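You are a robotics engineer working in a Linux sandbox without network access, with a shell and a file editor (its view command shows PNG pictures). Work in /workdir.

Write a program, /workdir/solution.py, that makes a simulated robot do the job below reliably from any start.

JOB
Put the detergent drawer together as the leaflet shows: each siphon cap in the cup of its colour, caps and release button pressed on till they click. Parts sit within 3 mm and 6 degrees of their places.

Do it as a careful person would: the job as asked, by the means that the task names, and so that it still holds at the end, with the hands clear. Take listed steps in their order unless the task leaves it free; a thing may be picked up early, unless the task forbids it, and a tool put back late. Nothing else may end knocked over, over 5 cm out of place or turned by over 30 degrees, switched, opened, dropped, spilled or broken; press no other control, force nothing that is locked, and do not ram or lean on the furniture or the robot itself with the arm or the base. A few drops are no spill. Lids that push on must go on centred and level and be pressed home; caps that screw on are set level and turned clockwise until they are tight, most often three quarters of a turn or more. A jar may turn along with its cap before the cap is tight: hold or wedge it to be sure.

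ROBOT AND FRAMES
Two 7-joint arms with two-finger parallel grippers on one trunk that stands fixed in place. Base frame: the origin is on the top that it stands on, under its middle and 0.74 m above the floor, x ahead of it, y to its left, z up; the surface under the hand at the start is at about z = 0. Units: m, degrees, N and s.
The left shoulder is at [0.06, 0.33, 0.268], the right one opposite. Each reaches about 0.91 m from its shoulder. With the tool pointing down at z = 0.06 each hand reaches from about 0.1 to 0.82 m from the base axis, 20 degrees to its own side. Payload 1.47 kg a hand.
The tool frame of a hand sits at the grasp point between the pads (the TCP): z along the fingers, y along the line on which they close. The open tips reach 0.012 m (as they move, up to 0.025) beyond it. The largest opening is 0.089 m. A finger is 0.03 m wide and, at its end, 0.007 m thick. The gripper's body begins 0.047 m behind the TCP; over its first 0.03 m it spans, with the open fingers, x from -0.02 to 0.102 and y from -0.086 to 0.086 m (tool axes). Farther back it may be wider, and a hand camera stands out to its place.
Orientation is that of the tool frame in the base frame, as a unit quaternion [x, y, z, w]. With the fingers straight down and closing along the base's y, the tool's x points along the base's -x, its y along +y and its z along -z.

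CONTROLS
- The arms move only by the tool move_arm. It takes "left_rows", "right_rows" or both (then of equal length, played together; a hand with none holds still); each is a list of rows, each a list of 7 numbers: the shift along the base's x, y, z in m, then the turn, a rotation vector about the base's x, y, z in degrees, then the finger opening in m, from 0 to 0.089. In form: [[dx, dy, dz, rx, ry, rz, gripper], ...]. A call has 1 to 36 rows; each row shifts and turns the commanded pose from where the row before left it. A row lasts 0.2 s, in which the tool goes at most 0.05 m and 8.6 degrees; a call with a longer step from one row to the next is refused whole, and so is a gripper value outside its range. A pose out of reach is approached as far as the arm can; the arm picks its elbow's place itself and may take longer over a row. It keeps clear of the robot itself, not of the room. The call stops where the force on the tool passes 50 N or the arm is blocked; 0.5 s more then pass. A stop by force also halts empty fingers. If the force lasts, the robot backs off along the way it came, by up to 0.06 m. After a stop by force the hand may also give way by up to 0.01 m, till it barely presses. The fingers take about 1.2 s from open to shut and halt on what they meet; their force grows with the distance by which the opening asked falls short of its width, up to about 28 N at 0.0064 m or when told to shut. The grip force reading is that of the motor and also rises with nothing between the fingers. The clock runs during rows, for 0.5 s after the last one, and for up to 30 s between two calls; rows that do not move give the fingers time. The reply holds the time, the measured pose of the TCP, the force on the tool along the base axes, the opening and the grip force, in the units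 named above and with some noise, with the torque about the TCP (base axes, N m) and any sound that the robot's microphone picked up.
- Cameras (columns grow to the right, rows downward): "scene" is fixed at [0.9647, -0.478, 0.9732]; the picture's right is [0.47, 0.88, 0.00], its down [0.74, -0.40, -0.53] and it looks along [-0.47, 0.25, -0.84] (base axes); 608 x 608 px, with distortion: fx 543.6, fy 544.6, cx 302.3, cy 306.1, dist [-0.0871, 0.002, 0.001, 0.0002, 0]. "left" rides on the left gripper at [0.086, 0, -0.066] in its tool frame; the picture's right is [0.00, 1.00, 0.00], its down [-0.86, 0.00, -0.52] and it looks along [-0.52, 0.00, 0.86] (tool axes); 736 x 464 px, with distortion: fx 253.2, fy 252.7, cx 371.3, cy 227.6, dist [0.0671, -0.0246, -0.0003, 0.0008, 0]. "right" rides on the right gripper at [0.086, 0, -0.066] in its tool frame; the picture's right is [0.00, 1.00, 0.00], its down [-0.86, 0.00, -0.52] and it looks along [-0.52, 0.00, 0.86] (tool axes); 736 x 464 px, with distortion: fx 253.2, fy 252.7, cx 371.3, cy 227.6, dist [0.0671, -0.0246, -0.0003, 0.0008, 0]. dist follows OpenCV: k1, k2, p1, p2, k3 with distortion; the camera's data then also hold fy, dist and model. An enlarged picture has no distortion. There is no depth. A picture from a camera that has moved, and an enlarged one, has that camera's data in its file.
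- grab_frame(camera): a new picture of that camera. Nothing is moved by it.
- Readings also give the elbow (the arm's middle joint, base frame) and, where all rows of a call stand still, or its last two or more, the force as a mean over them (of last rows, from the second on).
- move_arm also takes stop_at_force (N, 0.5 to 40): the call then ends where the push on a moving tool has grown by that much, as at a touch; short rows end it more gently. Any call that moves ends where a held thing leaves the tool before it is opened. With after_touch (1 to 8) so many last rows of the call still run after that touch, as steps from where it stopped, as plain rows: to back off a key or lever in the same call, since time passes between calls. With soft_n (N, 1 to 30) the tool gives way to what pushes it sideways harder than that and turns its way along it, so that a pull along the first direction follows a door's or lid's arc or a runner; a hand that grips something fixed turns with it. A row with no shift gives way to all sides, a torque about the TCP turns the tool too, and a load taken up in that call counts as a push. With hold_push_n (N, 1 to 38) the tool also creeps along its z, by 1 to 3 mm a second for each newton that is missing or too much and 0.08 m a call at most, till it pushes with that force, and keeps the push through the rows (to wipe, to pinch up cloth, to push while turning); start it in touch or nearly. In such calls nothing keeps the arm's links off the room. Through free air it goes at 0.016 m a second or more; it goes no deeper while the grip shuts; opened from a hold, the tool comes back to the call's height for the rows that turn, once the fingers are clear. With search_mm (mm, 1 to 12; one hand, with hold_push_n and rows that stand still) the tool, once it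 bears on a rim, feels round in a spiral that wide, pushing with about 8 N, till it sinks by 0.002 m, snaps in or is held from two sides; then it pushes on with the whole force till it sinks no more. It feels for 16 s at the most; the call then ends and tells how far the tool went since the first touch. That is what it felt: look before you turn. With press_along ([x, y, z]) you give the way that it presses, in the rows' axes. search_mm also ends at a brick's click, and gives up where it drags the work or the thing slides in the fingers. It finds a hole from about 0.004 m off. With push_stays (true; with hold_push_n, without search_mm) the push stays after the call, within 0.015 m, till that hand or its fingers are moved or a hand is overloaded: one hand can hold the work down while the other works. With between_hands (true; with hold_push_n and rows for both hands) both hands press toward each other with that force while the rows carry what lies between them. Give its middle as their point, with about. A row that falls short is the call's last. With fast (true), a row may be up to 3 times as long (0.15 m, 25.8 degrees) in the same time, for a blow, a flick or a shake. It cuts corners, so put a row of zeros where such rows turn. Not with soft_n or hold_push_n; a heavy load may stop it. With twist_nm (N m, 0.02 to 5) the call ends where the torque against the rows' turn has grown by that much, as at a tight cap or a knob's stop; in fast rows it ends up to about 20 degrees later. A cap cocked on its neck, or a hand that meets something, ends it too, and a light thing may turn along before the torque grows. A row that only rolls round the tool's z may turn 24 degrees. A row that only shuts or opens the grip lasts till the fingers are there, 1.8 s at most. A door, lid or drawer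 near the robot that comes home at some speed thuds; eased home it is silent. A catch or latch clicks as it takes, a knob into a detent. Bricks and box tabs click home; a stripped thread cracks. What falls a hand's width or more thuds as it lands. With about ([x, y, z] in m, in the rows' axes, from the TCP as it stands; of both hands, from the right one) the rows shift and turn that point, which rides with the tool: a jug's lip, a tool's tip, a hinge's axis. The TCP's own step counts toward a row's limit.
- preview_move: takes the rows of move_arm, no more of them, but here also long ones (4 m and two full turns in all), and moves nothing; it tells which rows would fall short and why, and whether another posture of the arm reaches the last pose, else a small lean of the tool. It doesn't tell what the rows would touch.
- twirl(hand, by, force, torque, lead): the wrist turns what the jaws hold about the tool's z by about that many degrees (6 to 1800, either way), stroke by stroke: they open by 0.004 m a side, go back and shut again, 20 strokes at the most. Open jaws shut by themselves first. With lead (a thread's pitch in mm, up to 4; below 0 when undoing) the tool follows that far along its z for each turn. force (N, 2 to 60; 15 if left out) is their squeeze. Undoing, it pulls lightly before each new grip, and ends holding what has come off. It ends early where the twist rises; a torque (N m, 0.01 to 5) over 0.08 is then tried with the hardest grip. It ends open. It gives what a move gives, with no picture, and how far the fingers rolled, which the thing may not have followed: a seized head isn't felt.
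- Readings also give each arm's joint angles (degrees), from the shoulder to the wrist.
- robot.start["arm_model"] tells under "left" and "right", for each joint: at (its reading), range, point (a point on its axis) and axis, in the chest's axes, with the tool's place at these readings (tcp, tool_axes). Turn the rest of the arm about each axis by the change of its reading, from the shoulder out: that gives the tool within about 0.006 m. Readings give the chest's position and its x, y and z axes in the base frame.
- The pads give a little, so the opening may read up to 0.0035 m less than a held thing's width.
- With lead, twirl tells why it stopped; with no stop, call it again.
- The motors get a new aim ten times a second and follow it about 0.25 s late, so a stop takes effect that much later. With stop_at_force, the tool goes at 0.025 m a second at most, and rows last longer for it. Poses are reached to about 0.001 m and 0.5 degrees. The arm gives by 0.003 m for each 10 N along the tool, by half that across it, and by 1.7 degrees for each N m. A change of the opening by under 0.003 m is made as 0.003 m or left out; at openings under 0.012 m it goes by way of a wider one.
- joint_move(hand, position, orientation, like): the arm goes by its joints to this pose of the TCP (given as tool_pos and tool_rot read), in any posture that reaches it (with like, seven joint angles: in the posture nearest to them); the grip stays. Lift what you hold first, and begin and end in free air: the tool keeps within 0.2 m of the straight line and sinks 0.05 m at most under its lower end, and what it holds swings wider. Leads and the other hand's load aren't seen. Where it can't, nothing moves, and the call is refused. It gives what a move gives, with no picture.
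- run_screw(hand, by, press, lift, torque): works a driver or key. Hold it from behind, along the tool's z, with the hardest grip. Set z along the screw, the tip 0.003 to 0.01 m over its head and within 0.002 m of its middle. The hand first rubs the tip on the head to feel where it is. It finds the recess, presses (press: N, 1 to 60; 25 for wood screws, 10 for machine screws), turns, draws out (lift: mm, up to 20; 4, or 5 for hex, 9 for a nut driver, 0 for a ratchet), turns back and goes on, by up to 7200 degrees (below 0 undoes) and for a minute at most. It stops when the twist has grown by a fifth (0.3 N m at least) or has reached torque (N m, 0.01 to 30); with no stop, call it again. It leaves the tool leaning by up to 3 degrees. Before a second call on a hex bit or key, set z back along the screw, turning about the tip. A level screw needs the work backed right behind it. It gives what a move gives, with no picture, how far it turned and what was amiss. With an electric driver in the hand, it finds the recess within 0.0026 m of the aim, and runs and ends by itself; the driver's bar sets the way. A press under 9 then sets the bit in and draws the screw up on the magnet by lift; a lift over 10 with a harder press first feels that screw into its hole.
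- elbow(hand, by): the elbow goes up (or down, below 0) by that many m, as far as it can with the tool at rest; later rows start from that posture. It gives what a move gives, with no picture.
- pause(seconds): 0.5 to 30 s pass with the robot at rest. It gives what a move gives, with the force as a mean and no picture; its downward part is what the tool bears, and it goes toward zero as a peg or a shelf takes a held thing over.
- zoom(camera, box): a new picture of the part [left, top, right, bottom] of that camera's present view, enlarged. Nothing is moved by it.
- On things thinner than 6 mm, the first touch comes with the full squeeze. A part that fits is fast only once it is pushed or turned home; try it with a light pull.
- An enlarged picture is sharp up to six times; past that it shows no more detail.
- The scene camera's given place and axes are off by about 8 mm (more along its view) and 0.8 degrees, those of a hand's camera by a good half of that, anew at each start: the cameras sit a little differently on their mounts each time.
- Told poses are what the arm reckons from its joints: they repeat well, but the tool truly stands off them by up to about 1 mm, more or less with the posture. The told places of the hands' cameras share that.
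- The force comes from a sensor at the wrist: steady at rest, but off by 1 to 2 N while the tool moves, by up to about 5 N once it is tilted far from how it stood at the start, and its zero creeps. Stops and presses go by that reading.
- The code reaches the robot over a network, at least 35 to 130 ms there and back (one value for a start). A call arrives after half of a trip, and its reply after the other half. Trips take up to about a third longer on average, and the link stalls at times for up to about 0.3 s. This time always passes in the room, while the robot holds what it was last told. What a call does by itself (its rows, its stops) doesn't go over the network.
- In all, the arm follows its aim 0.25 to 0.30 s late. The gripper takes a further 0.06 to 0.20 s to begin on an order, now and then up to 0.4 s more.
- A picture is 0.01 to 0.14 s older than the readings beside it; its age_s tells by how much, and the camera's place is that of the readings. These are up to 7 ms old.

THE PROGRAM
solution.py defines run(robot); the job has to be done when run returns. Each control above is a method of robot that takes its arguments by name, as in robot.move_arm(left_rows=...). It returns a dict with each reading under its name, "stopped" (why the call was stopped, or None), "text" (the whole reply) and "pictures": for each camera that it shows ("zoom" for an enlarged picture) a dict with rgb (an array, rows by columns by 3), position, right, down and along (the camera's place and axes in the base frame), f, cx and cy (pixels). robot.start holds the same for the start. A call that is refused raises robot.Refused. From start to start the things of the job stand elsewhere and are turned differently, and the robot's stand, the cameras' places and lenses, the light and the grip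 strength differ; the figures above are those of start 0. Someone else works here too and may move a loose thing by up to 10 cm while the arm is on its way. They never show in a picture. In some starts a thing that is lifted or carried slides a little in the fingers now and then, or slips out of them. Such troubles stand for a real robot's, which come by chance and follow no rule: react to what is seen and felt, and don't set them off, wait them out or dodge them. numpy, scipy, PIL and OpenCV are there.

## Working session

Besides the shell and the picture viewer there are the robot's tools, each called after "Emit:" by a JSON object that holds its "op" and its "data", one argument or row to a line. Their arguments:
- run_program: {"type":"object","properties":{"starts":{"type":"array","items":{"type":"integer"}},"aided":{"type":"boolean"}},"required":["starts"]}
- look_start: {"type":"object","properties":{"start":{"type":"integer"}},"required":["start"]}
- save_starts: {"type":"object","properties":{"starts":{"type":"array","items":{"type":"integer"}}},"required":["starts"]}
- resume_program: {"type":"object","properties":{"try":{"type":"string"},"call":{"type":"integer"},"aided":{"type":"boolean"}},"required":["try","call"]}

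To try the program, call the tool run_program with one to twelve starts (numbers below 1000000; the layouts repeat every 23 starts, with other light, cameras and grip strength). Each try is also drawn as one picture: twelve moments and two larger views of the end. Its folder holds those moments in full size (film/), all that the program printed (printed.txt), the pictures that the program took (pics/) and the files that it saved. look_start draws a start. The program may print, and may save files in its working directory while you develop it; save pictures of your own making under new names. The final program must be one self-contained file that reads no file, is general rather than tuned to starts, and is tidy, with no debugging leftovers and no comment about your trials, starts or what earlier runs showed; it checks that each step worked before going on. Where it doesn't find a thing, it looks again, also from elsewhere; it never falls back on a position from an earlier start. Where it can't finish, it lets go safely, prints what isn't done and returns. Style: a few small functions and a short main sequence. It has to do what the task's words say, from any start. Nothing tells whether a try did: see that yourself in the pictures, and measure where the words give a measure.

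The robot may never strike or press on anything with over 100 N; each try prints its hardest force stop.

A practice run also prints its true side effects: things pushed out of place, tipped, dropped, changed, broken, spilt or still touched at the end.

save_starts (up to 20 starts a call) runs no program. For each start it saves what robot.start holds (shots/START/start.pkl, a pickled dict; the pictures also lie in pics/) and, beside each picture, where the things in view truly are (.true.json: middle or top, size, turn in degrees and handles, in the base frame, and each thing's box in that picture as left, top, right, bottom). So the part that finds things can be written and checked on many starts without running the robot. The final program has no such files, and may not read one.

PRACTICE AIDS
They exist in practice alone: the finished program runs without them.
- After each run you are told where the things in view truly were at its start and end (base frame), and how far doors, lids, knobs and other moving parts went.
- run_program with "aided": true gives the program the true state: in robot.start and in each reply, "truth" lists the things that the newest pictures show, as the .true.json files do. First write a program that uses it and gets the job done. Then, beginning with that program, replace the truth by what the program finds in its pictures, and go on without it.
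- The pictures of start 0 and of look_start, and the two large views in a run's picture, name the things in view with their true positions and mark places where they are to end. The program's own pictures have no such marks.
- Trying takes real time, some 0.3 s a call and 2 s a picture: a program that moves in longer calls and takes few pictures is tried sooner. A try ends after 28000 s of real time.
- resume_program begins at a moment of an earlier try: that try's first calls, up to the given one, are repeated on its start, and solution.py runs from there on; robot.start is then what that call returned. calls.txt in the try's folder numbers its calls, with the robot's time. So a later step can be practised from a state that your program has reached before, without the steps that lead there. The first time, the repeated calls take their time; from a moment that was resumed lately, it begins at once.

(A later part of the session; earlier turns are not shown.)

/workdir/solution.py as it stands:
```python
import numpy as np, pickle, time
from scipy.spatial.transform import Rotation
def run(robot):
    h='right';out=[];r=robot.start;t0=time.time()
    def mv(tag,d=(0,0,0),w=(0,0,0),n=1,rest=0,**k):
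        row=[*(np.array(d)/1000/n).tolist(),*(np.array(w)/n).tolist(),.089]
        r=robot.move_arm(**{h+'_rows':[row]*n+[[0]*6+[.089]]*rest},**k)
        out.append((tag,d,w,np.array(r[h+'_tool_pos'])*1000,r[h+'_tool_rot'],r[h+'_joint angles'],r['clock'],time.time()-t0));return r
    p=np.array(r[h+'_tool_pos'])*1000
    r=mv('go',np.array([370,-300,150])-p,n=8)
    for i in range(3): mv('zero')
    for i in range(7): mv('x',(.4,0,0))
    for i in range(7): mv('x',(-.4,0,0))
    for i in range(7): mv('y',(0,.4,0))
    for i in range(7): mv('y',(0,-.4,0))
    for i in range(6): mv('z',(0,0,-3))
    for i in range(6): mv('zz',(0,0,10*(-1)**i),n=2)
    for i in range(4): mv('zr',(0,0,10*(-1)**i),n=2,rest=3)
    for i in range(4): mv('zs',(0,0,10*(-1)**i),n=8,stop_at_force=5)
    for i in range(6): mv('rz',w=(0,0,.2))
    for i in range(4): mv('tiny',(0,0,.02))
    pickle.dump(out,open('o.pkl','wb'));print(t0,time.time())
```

```bash
cd /workdir && sed 's/ left joints allow[^/]*\///; s/ right joints allow.*\]//' runs/013_start9/log.txt | grep -v " zoom \|rivals" | cut -c1-230 | sed -n '263,300p'; grep -m3 "joints allow" runs/013_start9/log.txt | cut -c1-600; cat runs/013_start9/printed.txt | head -30; ls pics | head; cat tmp/n1.py | head -50
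```

```text
[ 192  209.0]   -> 0.8781907313676691
[ 192  209.0] FIT_PART green cup
[ 192  209.0] PICK_UP
[ 192  209.0] APPROACH
[ 193  211.5]  joint_move r dq1.0 q[-20 -44 -10 169  -8  55 -43] -> p [ 266.5 -442.   134.6] F [ 0.3  0.4 -0.2] w10.9 g0.1 
[ 194  213.4]  move_arm r n1 d[0. 0. 0.] r[0. 0. 0.] o70.0  -> p [ 266.4 -442.1  135.3] F [ 0.5  0.6 -0.5] w69.4 g0.0
[ 194  213.4] LOOK green cup
[ 194  213.4] IDENTIFY ['green cup'] [ 258.9 -417.    15.9]
[ 195  213.4]    rec green cup q0.94 e380 c[ 259.6 -417.1   15.6] yaw-69.5 z[-0.0, 0.0, 1.0] ERR[ 1.6 -0.1 -0.4] yaw-69.0 tilt0
[ 196  215.9]  move_arm r n1 d[0. 0. 0.] r[ 0. -0. -0.] o11.0  -> p [ 266.4 -442.1  135.3] F [ 0.4  0.6 -0.4] w11.3 g0.0
[ 197  217.3]  move_arm r n4 d[  0.7   0.3 -70.5] r[-0.1  0.2  0.1] o11.0  -> p [ 267.6 -441.8   65. ] F [0.2 0.6 0.4] w11.3 g0.1
[ 198  217.3]    fit green cup q0.82 e248 c[ 259.4 -416.8   15.5] yaw-69.3 z[0.0, 0.0, 1.0] d[-0.2  0.2 -0.1] r[-0.1  0.1  0.2] ERR[ 1.4  0.2 -0.5] yaw-69.0 tilt0
[ 199  218.2]  move_arm r n1 d[-0.2  0.2 -0.2] r[-0.  -0.2  0.4] o11.0  -> p [ 267.6 -441.7   65.1] F [0.5 0.2 0.3] w11.3 g0.1
[ 200  219.4]  move_arm r n3 d[ -0.2   0.1 -13.7] r[ 0.1 -0.1 -0.2] o11.0 stop_at_force=5 -> p [ 267.3 -441.6   50.9] F [0.2 0.5 0.1] w11.3 g0.1
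[ 201  220.4]  move_arm r n1 d[0. 0. 0.] r[0. 0. 0.] o0.0  -> p [ 267.3 -441.6   50.7] F [ 0.2  0.4 -0.1] w2.7 g25.3
[ 202  221.6]  move_arm r n3 d[ 0.  0. 20.] r[0. 0. 0.] o0.0  -> p [ 266.5 -441.4   71. ] F [ 0.9  0.6 -0.2] w2.7 g24.5
[ 203  223.0]  move_arm r n4 d[ 0.   0.  71.2] r[0. 0. 0.] o0.0  -> p [ 266.7 -441.   142.3] F [ 0.2  0.3 -0.5] w2.7 g24.7
[ 204  223.0]    fit green cup q0.88 e166 c[ 259.6 -416.8  107. ] yaw-70.3 z[0.01, 0.0, 1.0] d[ 0.2 -0.2  0.7] r[ 0.   0.7 -0.5] ERR[ 1.6  0.2 -1. ] yaw-70.0 tilt0
[ 204  223.0] INSERT green cup
[ 205  224.8]  joint_move r dq1.9 q[  2 -20   2 152   1  48 -44] -> p [ 391.  -308.4  140.9] F [ 0.3  0.4 -0.1] w0.0 g20.3 stopped (right hand): the held thing left the tool; the commanded pose is now the measured one
[ 205  224.8] PRINT green cup: stopped (right hand): the held thing left the tool; the commanded pose is now the measured one
[ 205  224.8] RECOVER green cup
[ 206  225.9]  move_arm r n1 d[0. 0. 0.] r[0. 0. 0.] o8.0  -> p [ 390.8 -308.7  140.9] F [0.2 0.6 0.2] w8.2 g0.1
[ 206  225.9] IDENTIFY ['green cup'] [ 373.6 -290.8   18. ]
[ 207  225.9]    rec green cup q0.48 e-8 c[ 378.3 -293.1   26.2] yaw-33.9 z[-0.56, -0.83, -0.0] ERR[ -0.7  -9.1 -10.8] yaw-43.0 tilt90
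[ 207  225.9] FACE [ 258.2 -426.3   18. ] 260
[ 208  228.6]  joint_move r dq0.7 q[-27 -54   0 150   0  84 -26] -> p [ 257.1 -426.6  277.8] F [ 0.3  0.6 -0.2] w8.2 g0.1 
[ 208  228.6] IDENTIFY ['green cup'] [ 258.2 -426.3   18. ]
[ 209  228.6]    rec green cup nothing
[ 209  228.6] FACE [-209.7  141.8   18. ] 260
[ 210  231.9]  joint_move r dq2.6 q[  24 -102   16  173   20   80  -53] -> p [ 201.6 -190.2  254.9] F [-0.3  0.5 -0.4] w8.2 g0.0 
[ 211  236.8]  joint_move r dq5.5 q[162 -28   0 140  11  76  61] -> p [-238.1 -275.3  242.9] F [ 0.3  0.9 -0.2] w8.2 g0.1 
[ 212  239.4]  joint_move r dq4.2 q[151  20 -17  88 -14  79  93] -> p [-289.3   96.6  262.1] F [-0.2  0.5 -0.4] w8.2 g0.1 
[ 212  239.4] IDENTIFY ['green cup'] [-209.7  141.8   18. ]
[ 213  239.4]    rec green cup nothing
[ 213  239.4] LOOK_ROUND green cup 0
[ 213  239.4] FACE [ 373.6 -290.8    0. ] 330 45.9
[ 214  243.2]  joint_move r dq5.9 q[161 -17  12  63 -42  77  93] -> p [-289.  -163.9  833.3] F [-0.8 -3.7  1.6] w8.2 g0.0 
[205] green cup: stopped (right hand): the held thing left the tool; the commanded pose is now the measured one
[251] green cup: it found no way there; nothing moved
[263] green cup: the green cup is not where it was put
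[269] green cup: the green cup is not where it was put
[275] green cup: the green cup is not where it was put
[281] green cup: no way to press the green cup
[287] green cup: the green cup is not where it was put
[293] green cup: the green cup is not where it was put
[299] green cup: no way to press the green cup
[318] green cup: no way to press the green cup
[321] green cup: no way to take the green cup
[325] green cup: no way to press the green cup
[329] green cup: no way to press the green cup
[333] green cup: no way to press the green cup
[334] not done: green cup
clock 385.2 calls 335 pics 168
import pickle,numpy as np,glob,sys
from scipy.spatial.transform import Rotation as R
np.set_printoptions(precision=2,suppress=True,linewidth=200,floatmode='fixed',sign=' ')
O=[pickle.load(open(f,'rb')) for f in sorted(glob.glob('runs/01[45]_*/o.pkl'))]
for rows in zip(*O):
    s=''
    for o,row in zip(O,rows):
        k=[i for i,x in enumerate(o) if x is row][0]
        c=np.array([370,-300,150])+sum((np.array(x[1]) for x in o[1:k+1]),np.zeros(3));w=sum((np.array(x[2]) for x in o[1:k+1]),np.zeros(3))
        e=np.degrees((R.from_quat(row[4])*R.from_quat([0,1,0,0]).inv()).as_rotvec())-w
        s+=f' | {(row[3]-c).round(1)} {e.round(1)}'.replace('0 ',' ').replace('0]',']')
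    print(row[0].ljust(4),s)
print([(o[-1][6],o[-1][7]) for o in O])
```

View /workdir/runs/013_start9/film.png

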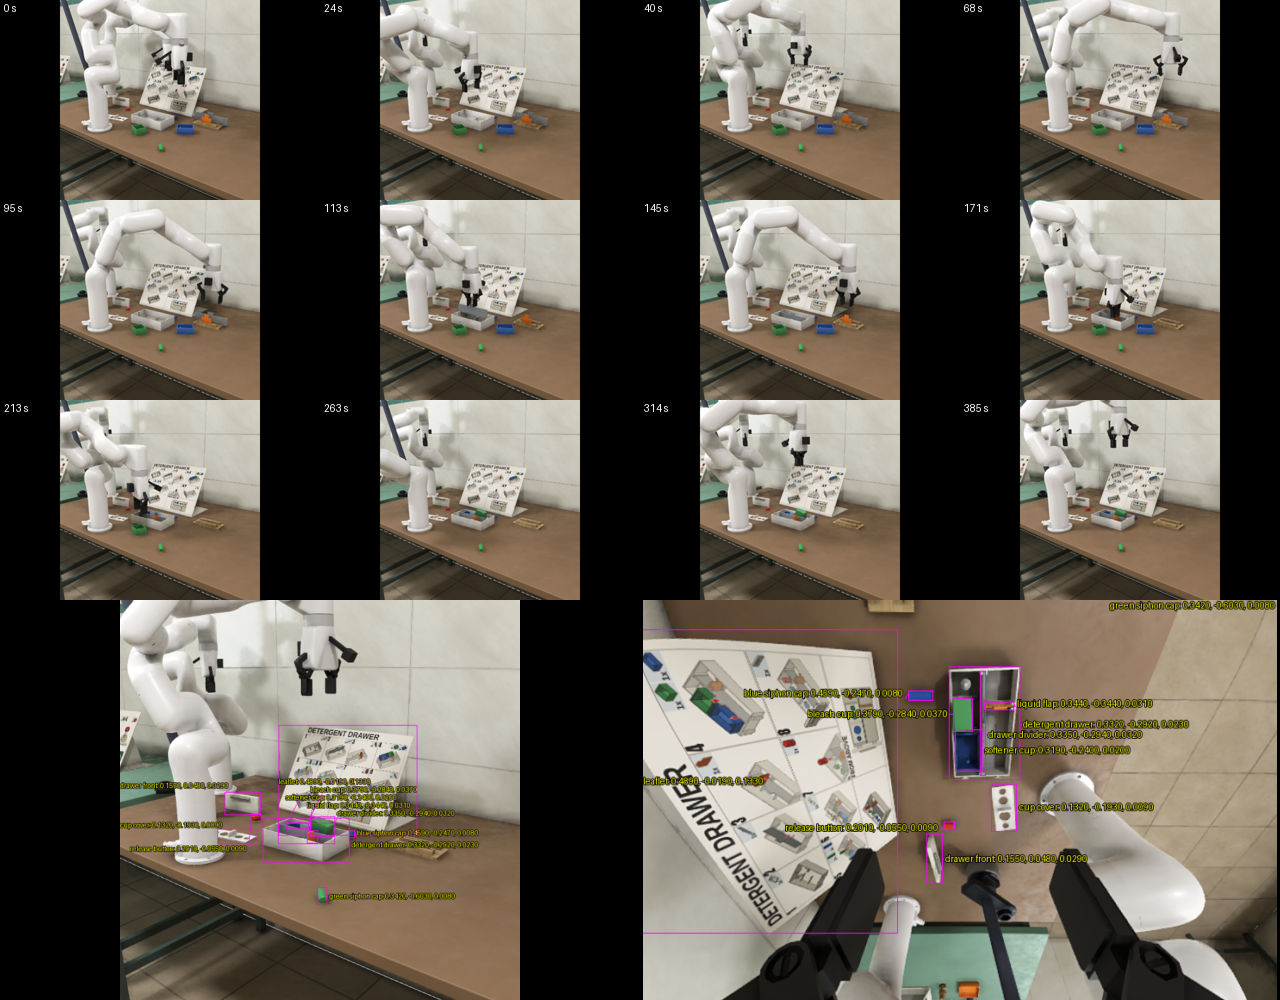

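```bash
cd /workdir && for d in runs/009_* runs/010_*; do echo $d $(stat -c '%y' $d/solution.py $d/film.png | cut -c12-19) $(tail -1 $d/calls.txt | cut -c1-60) $(ls $d/pics | wc -l); done; ls -la --time-style=full-iso runs/013_start9 | cut -c30-; head -5 runs/013_start9/calls.txt | cut -c1-200; ls pics shots | head -50
```

```text
runs/009_start0 09:53:06 00:00:00 10 6.0 s zoom 20
runs/009_start3 09:53:05 00:00:00 10 5.4 s zoom 20
runs/009_start6 09:53:02 00:00:00 10 5.6 s zoom 20
runs/010_start1 10:00:32 00:00:00 10 5.7 s zoom 20
runs/010_start10 10:00:27 00:00:00 10 5.6 s zoom 20
runs/010_start12 09:59:54 00:00:00 10 6.9 s zoom 20
runs/010_start14 09:59:53 00:00:00 10 5.4 s zoom 20
runs/010_start15 10:01:06 00:00:00 10 6.1 s zoom 20
runs/010_start19 09:59:52 00:00:00 10 5.1 s zoom 20
runs/010_start2 10:00:32 00:00:00 10 5.7 s zoom 20
runs/010_start21 09:59:54 00:00:00 10 5.8 s zoom 20
runs/010_start4 10:01:07 00:00:00 10 6.1 s zoom 20
runs/010_start5 10:01:05 00:00:00 10 5.8 s zoom 20
runs/010_start7 10:01:02 00:00:00 10 5.7 s zoom 20
runs/010_start8 10:00:33 00:00:00 10 5.4 s zoom 20

4096 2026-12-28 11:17:56.806549820 +0000 .
4096 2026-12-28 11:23:11.192812170 +0000 ..
6283 1970-01-01 00:00:00.000000000 +0000 calls.txt
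4096 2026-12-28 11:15:01.276834172 +0000 film
5320 1970-01-01 00:00:00.000000000 +0000 film.png
4666 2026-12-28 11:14:32.572835461 +0000 fits.pkl
4137 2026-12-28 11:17:56.806549820 +0000 log.txt
2288 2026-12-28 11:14:27.311358836 +0000 pics
 826 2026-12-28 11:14:32.572835461 +0000 printed.txt
0441 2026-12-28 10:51:15.792511683 +0000 solution.py
4340 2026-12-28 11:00:10.503276073 +0000 state_122.pkl
4340 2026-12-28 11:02:29.309358952 +0000 state_157.pkl
4342 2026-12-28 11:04:46.059683651 +0000 state_192.pkl
4330 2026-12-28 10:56:06.262751737 +0000 state_57.pkl
1 1.9 s move_arm
2 2.0 s zoom
3 2.0 s zoom
4 3.7 s move_arm
5 3.7 s zoom
pics:

shots:
0
1
10
11
12
14
15
16
17
18
19
2
20
21
22
23
24
25
29
3
33
36
4
43
46
5
59
6
7
8
9
```

```bash
cd /workdir && sed 's/ left joints allow[^/]*\///; s/ right joints allow.*\]//' runs/013_start9/log.txt | grep -v " zoom \|rivals\|IDENTIFY" | cut -c1-170 | sed -n '1,80p'; grep -m2 "allow" runs/013_start9/log.txt | cut -c1-600; nproc; free -m; ps aux --sort=-%mem | head -5 | cut -c1-200
```

```text
[   0    0.0] SURVEY
[   1    1.9]  move_arm l n5 d[  0.    0.  197.7] r[0. 0. 0.] o89.0  -> p [463.1  -3.4 449.8] F [ 0.1  0.2 -0.2] w88.9 g0.0
[   4    3.7]  move_arm l n5 d[0. 0. 0.] r[  0.   0. 115.] o89.0  -> p [462.8  -3.5 449.7] F [0.1 0.  0.1] w88.9 g0.0
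[   7    5.5]  move_arm l n5 d[0. 0. 0.] r[  0.   0. 115.] o89.0  -> p [462.8  -3.5 449.9] F [-0.1  0.1  0. ] w88.9 g0.0
[  10    5.5] FENCE
[  10    5.5]   -> [422.3 -91.1   0. ] -46.41769949937295
[  10    5.5] PARK
[  11   12.5]  joint_move l dq1.9 q[ 65 -11  29  71  10 121 124] -> p [-26.1   3.7 546.9] F [-0.4  0.   0.4] w88.9 g0.1 
[  12   14.3]  joint_move l dq1.3 q[ 13 -48  23 108   2 121 138] -> p [165.8 192.  478.1] F [ 0.  -0.1  0.3] w88.9 g0.1 
[  13   16.1]  joint_move l dq2.3 q[-40 -84  18 144  -7 121 152] -> p [ 90.9 360.4 349.3] F [ 0.2 -0.6  0.3] w88.9 g0.1 
[  14   17.8]  joint_move l dq1.8 q[-63 -56 -17 131 -14 104 114] -> p [ 24.5 526.6 379.5] F [-0.2 -0.2 -0.1] w88.9 g0.0 
[  14   17.8] FACE [ 322.6 -285.8   18. ] 260
[  15   20.4]  joint_move r dq0.5 q[ 10 -43   0 145   0  78 -35] -> p [ 320.2 -285.3  277.6] F [-0.3  0.  -0.1] w88.9 g0.0 
[  16   20.4]    rec drawer q0.92 e1733 c[ 330.3 -297.    23.7] yaw-44.1 z[0.0, -0.01, 1.0] ERR[-1.7 -3.   0.7] yaw-43.0 tilt0
[  16   20.4] CALIBRATE
[  16   20.4] FACE [ 330.3 -297.    23.7] 170 134.8
[  17   23.9]  joint_move r dq0.4 q[  36  -44  -26  156  -20   66 -110] -> p [ 328.4 -296.3  192.9] F [0.2 0.1 0. ] w88.9 g0.0 
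[  18   23.9]    fit drawer q0.88 e1267 c[ 335.5 -296.3   23.6] yaw-44.1 z[0.01, 0.01, 1.0] d[ 5.2  0.7 -0.1] r[-1.   0.6  0. ] ERR[ 3.5 -2.3  0.6] yaw-43.0 tilt0
[  18   23.9] FACE [ 330.3 -297.    23.7] 170 224.8
[  19   26.9]  joint_move r dq1.5 q[-15 -31  18 144 -90   4 -86] -> p [ 533.5 -252.7  370.4] F [-1.   0.1 -2.1] w88.9 g0.0 
[  20   29.1]  joint_move r dq2.2 q[ -66  -17   62  131 -162  -59  -60] -> p [ 328.2 -296.5  193.6] F [ 0.1 -0.1  0. ] w88.9 g0.0 
[  21   29.1]    fit drawer q0.93 e1694 c[ 334.4 -292.1   23.5] yaw-44.0 z[-0.0, 0.01, 1.0] d[ 4.1  4.9 -0.2] r[-1.2 -0.1  0. ] ERR[2.4 1.9 0.5] yaw-43.0 tilt0
[  21   29.1] FACE [ 330.3 -297.    23.7] 170 314.8
[  22   32.1]  joint_move r dq1.7 q[-14 -31  17 144 -90   4   4] -> p [ 533.3 -250.7  365.8] F [-0.8  0.4 -1.7] w88.9 g0.0 
[  23   34.3]  joint_move r dq2.9 q[ 33 -43 -23 156 -18  66  68] -> p [ 326.7 -295.8  193.5] F [0.3 0.4 0.1] w88.9 g0.0 
[  24   34.3]    fit drawer q0.86 e1251 c[ 330.  -292.7   24.1] yaw-44.1 z[-0.0, -0.0, 1.0] d[-0.3  4.3  0.4] r[-0.6 -0.3 -0. ] ERR[-2.   1.3  1.1] yaw-43.0 tilt0
[  24   34.3] FACE [ 330.3 -297.    23.7] 170 404.8
[  25   37.6]  joint_move r dq1.1 q[ 32 -43 -23 156 -17  65 -23] -> p [ 327.5 -296.2  193.5] F [ 0.2  0.1 -0.2] w88.9 g0.1 
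[  26   37.6]    fit drawer q0.93 e1842 c[ 331.  -297.1   23.5] yaw-44.0 z[0.0, -0.01, 1.0] d[ 0.7 -0.1 -0.3] r[-0.1  0.2  0. ] ERR[-1.  -3.1  0.5] yaw-43.0 tilt0
[  26   37.6]   mount [-2.58, -3.86, -1.15] [-0.2, 0.4, 0.29] [ 335.2 -297.     0. ]
[  26   37.6] MEASURE_LEAFLET
[  26   37.6] FACE [ 393.3 -118.7    0. ] 300
[  27   39.8]  joint_move r dq0.9 q[ 32 -17   1 122   0  74 -12] -> p [ 391.5 -118.3  299.5] F [ 0.2 -0.2 -0.4] w88.9 g0.1 
[  28   39.8]    fit leaflet q1.00 e578 c[474.6 -35.1 132.4] yaw-47.6 z[0.37, 0.33, 0.87] d[-3.5  2.8  0.9] r[ 0.2 -0.2 -1.2] ERR[-14.4 -16.1  -0.6] yaw-47.0 tilt0
[  28   39.8] FENCE
[  28   39.8]   -> [418.1 -86.7   0.5] -47.600654101805276
[  28   39.8] FACE [ 647.6 -348.5   18. ] 260
[  29   42.9]  joint_move r dq0.7 q[-2 22  0 80  0 78 -2] -> p [ 645.2 -346.9  277.8] F [ 0.  -0.1 -0.2] w88.9 g0.0 
[  30   42.9]    rec divider q0.77 e288 c[ 637.4 -345.7   35.6] yaw134.6 z[0.0, 0.0, 1.0] ERR[ 0.4  0.3 -0.4] yaw-45.0 tilt0
[  30   42.9]    rec cover q0.53 e32 c[ 662.3 -360.6   19.9] yaw-45.3 z[0.61, 0.61, -0.51] ERR[ 530.3 -167.6   10.9] yaw-35.0 tilt0
[  30   42.9]    rec front q0.52 e19 c[ 609.5 -340.2   29.2] yaw-135.4 z[-0.01, -0.01, 1.0] ERR[ 454.5 -388.2    0.2] yaw53.0 tilt0
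[  30   42.9] FACE [155.1  50.9  18. ] 260
[  31   47.1]  joint_move r dq0.9 q[ 41 -20  31 125  10  72  23] -> p [150.9  52.4 277.4] F [ 0.3  0.7 -0.5] w88.9 g0.0 
[  32   47.1]    rec cover q0.58 e75 c[153.9  46.3  20.2] yaw142.4 z[0.52, 0.67, -0.53] ERR[ 21.9 239.3  11.2] yaw-35.0 tilt0
[  32   47.1]    rec front q0.81 e341 c[156.2  47.1  28.8] yaw52.4 z[0.0, 0.01, 1.0] ERR[ 1.2 -0.9 -0.2] yaw53.0 tilt0
[  32   47.1] FACE [ 483.  -446.5   18. ] 260
[  33   51.5]  joint_move r dq0.7 q[-15  -8  -1 117   0  71  30] -> p [ 479.8 -445.2  277.7] F [ 0.3  0.2 -0.4] w88.9 g0.0 
[  34   51.5]    rec cover nothing
[  34   51.5] FACE [509.9 176.3  18. ] 260
[  35   55.5]  joint_move r dq1.1 q[ 44  14  30  76 -33  92  19] -> p [356.9 128.9 410.7] F [ 0.1  0.7 -1.2] w88.9 g0.1 
[  36   57.1]  joint_move r dq2.6 q[ 66  54  24  47 -56  98  -7] -> p [363.4 259.2 216.6] F [-0.1  1.1 -1.6] w88.9 g0.0 
[  37   57.1]    rec cover nothing
[  37   57.1] FACE [ 153.4 -269.    18. ] 260
[  38   61.2]  joint_move r dq1.9 q[ 52 -13  12 102 -29 101  -6] -> p [322.6 -58.7 431.4] F [ 0.3  0.6 -1.3] w88.9 g0.0 
[  39   63.5]  joint_move r dq1.3 q[ 41 -80  -3 157  -2 104  -5] -> p [ 151.9 -267.8  277.8] F [ 0.5  0.  -0.1] w88.9 g0.0 
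[  40   63.5]    rec cover q0.62 e97 c[ 136.4 -194.9    8.4] yaw-35.0 z[0.16, -0.11, -0.98] ERR[ 4.4 -1.9 -0.6] yaw-35.0 tilt0
[  40   63.5] FACE [ 611.8 -381.2   18. ] 260
[  41   67.8]  joint_move r dq1.4 q[-4 15 -1 90  0 75 84] -> p [ 611.  -380.7  277.6] F [ 0.   0.1 -0.3] w88.9 g0.0 
[  42   67.8]    rec flap q0.70 e75 c[ 606.7 -375.9   34.7] yaw134.6 z[-0.01, -0.02, 1.0] ERR[ 0.7  1.1 -0.3] yaw45.0 tilt0
[  43   67.8]    rec blue cup nothing
[  43   67.8]    rec blue cap q0.90 e120 c[ 461.7 -246.1    8.9] yaw43.2 z[0.71, 0.71, -0.0] ERR[2.7 0.9 0.9] yaw-135.0 tilt90
[  44   67.8]    rec blue cup q0.97 e442 c[ 481.3 -436.3   16.2] yaw-12.6 z[-0.0, 0.0, 1.0] ERR[0.3 1.7 0.2] yaw-12.0 tilt0
[  44   67.8] FACE [ 341.1 -604.9   18. ] 260
[  45   72.0]  joint_move r dq1.3 q[-43 -17  -1 126   0  71  46] -> p [ 338.4 -604.7  277.7] F [0.3 0.2 0.2] w88.9 g0.0 
[  46   72.0]    rec green cup q0.26 e-107 c[ 351.9 -621.6   28. ] yaw-176.1 z[-1.0, 0.03, 0.0] ERR[  93.9 -204.6   12. ] yaw-69.0 tilt0
[  46   72.0]    rec green cap q0.97 e136 c[ 343.  -602.6    8. ] yaw89.8 z[-0.03, -1.0, 0.0] ERR[ 1.   0.4 -0. ] yaw89.0 tilt90
[  46   72.0] FACE [ 261.8 -418.4   18. ] 260
[  47   76.2]  joint_move r dq0.4 q[-24 -54   0 150   0  84  21] -> p [ 259.9 -418.3  277.7] F [ 0.   0.1 -0.4] w88.9 g0.0 
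[  48   76.2]    rec green cup q0.97 e441 c[ 258.9 -417.    15.9] yaw-69.7 z[-0.0, -0.0, 1.0] ERR[ 0.9 -0.  -0.1] yaw-69.0 tilt0
[  48   76.2] FACE [210.1 -55.3  18. ] 260
[  49   79.5]  joint_move r dq0.5 q[ 20 -40  32 137  20  79  41] -> p [208.6 -54.2 278.4] F [ 0.2  0.1 -0.4] w88.9 g0.1 
[  50   79.5]    rec button q0.93 e118 c[201.5 -55.8   9.4] yaw-142.6 z[-0.76, -0.66, -0.0] ERR[ 0.5 -0.8  0.4] yaw42.0 tilt90
[  50   79.5] LOOK_ROUND cover 0
[  50   79.5] FACE [ 310. -165.    0.] 330 -0.2
[  51   81.4]  joint_move r dq0.7 q[ 12 -37  15 132   9  84  23] -> p [ 308.7 -165.   330.4] F [ 0.2  0.5 -0.2] w88.9 g0.1 
[  52   81.4] FACE [ 310. -165.    0.] 330 180.0
[  53   85.8]  joint_move r dq2.2 q[  74  -41  -27  131  -18   87 -126] -> p [ 308.2 -164.5  329.7] F [ 0.1  0.1 -0.5] w88.9 g0.1 
[  55   85.8] FACE [ 165.2 -208.8   18. ] 260
[  56   88.1]  joint_move r dq0.4 q[  49  -68    0  154    0   94 -131] -> p [ 163.3 -208.5  278.4] F [0.2 0.2 0.2] w88.9 g0.0 
[  57   88.1]    rec cover q0.88 e441 c[ 133.7 -193.2    9.6] yaw-35.6 z[-0.0, 0.0, 1.0] ERR[ 1.7 -0.2  0.6] yaw-35.0 tilt0
2
               total        used        free      shared  buff/cache   available
Mem:            3984         292        3773          13          86        3692
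Swap:              0           0           0
USER       PID %CPU %MEM    VSZ   RSS TTY      STAT START   TIME COMMAND
root         1  0.3  0.3  65608 13216 ?        S<Ll 09:09   0:26 /process_api --firecracker-init --addr 0.0.0.0:2024 --max-ws-buffer-size 32768 --block-local-connections --log-vsock-port 5002 --contro
agent      447  0.0  0.1   6108  5132 ?        Ss   09:09   0:00 bash /dev/fd/3
agent     3708  0.0  0.1   7112  4236 ?        R    11:29   0:00 ps aux --sort=-%mem
```

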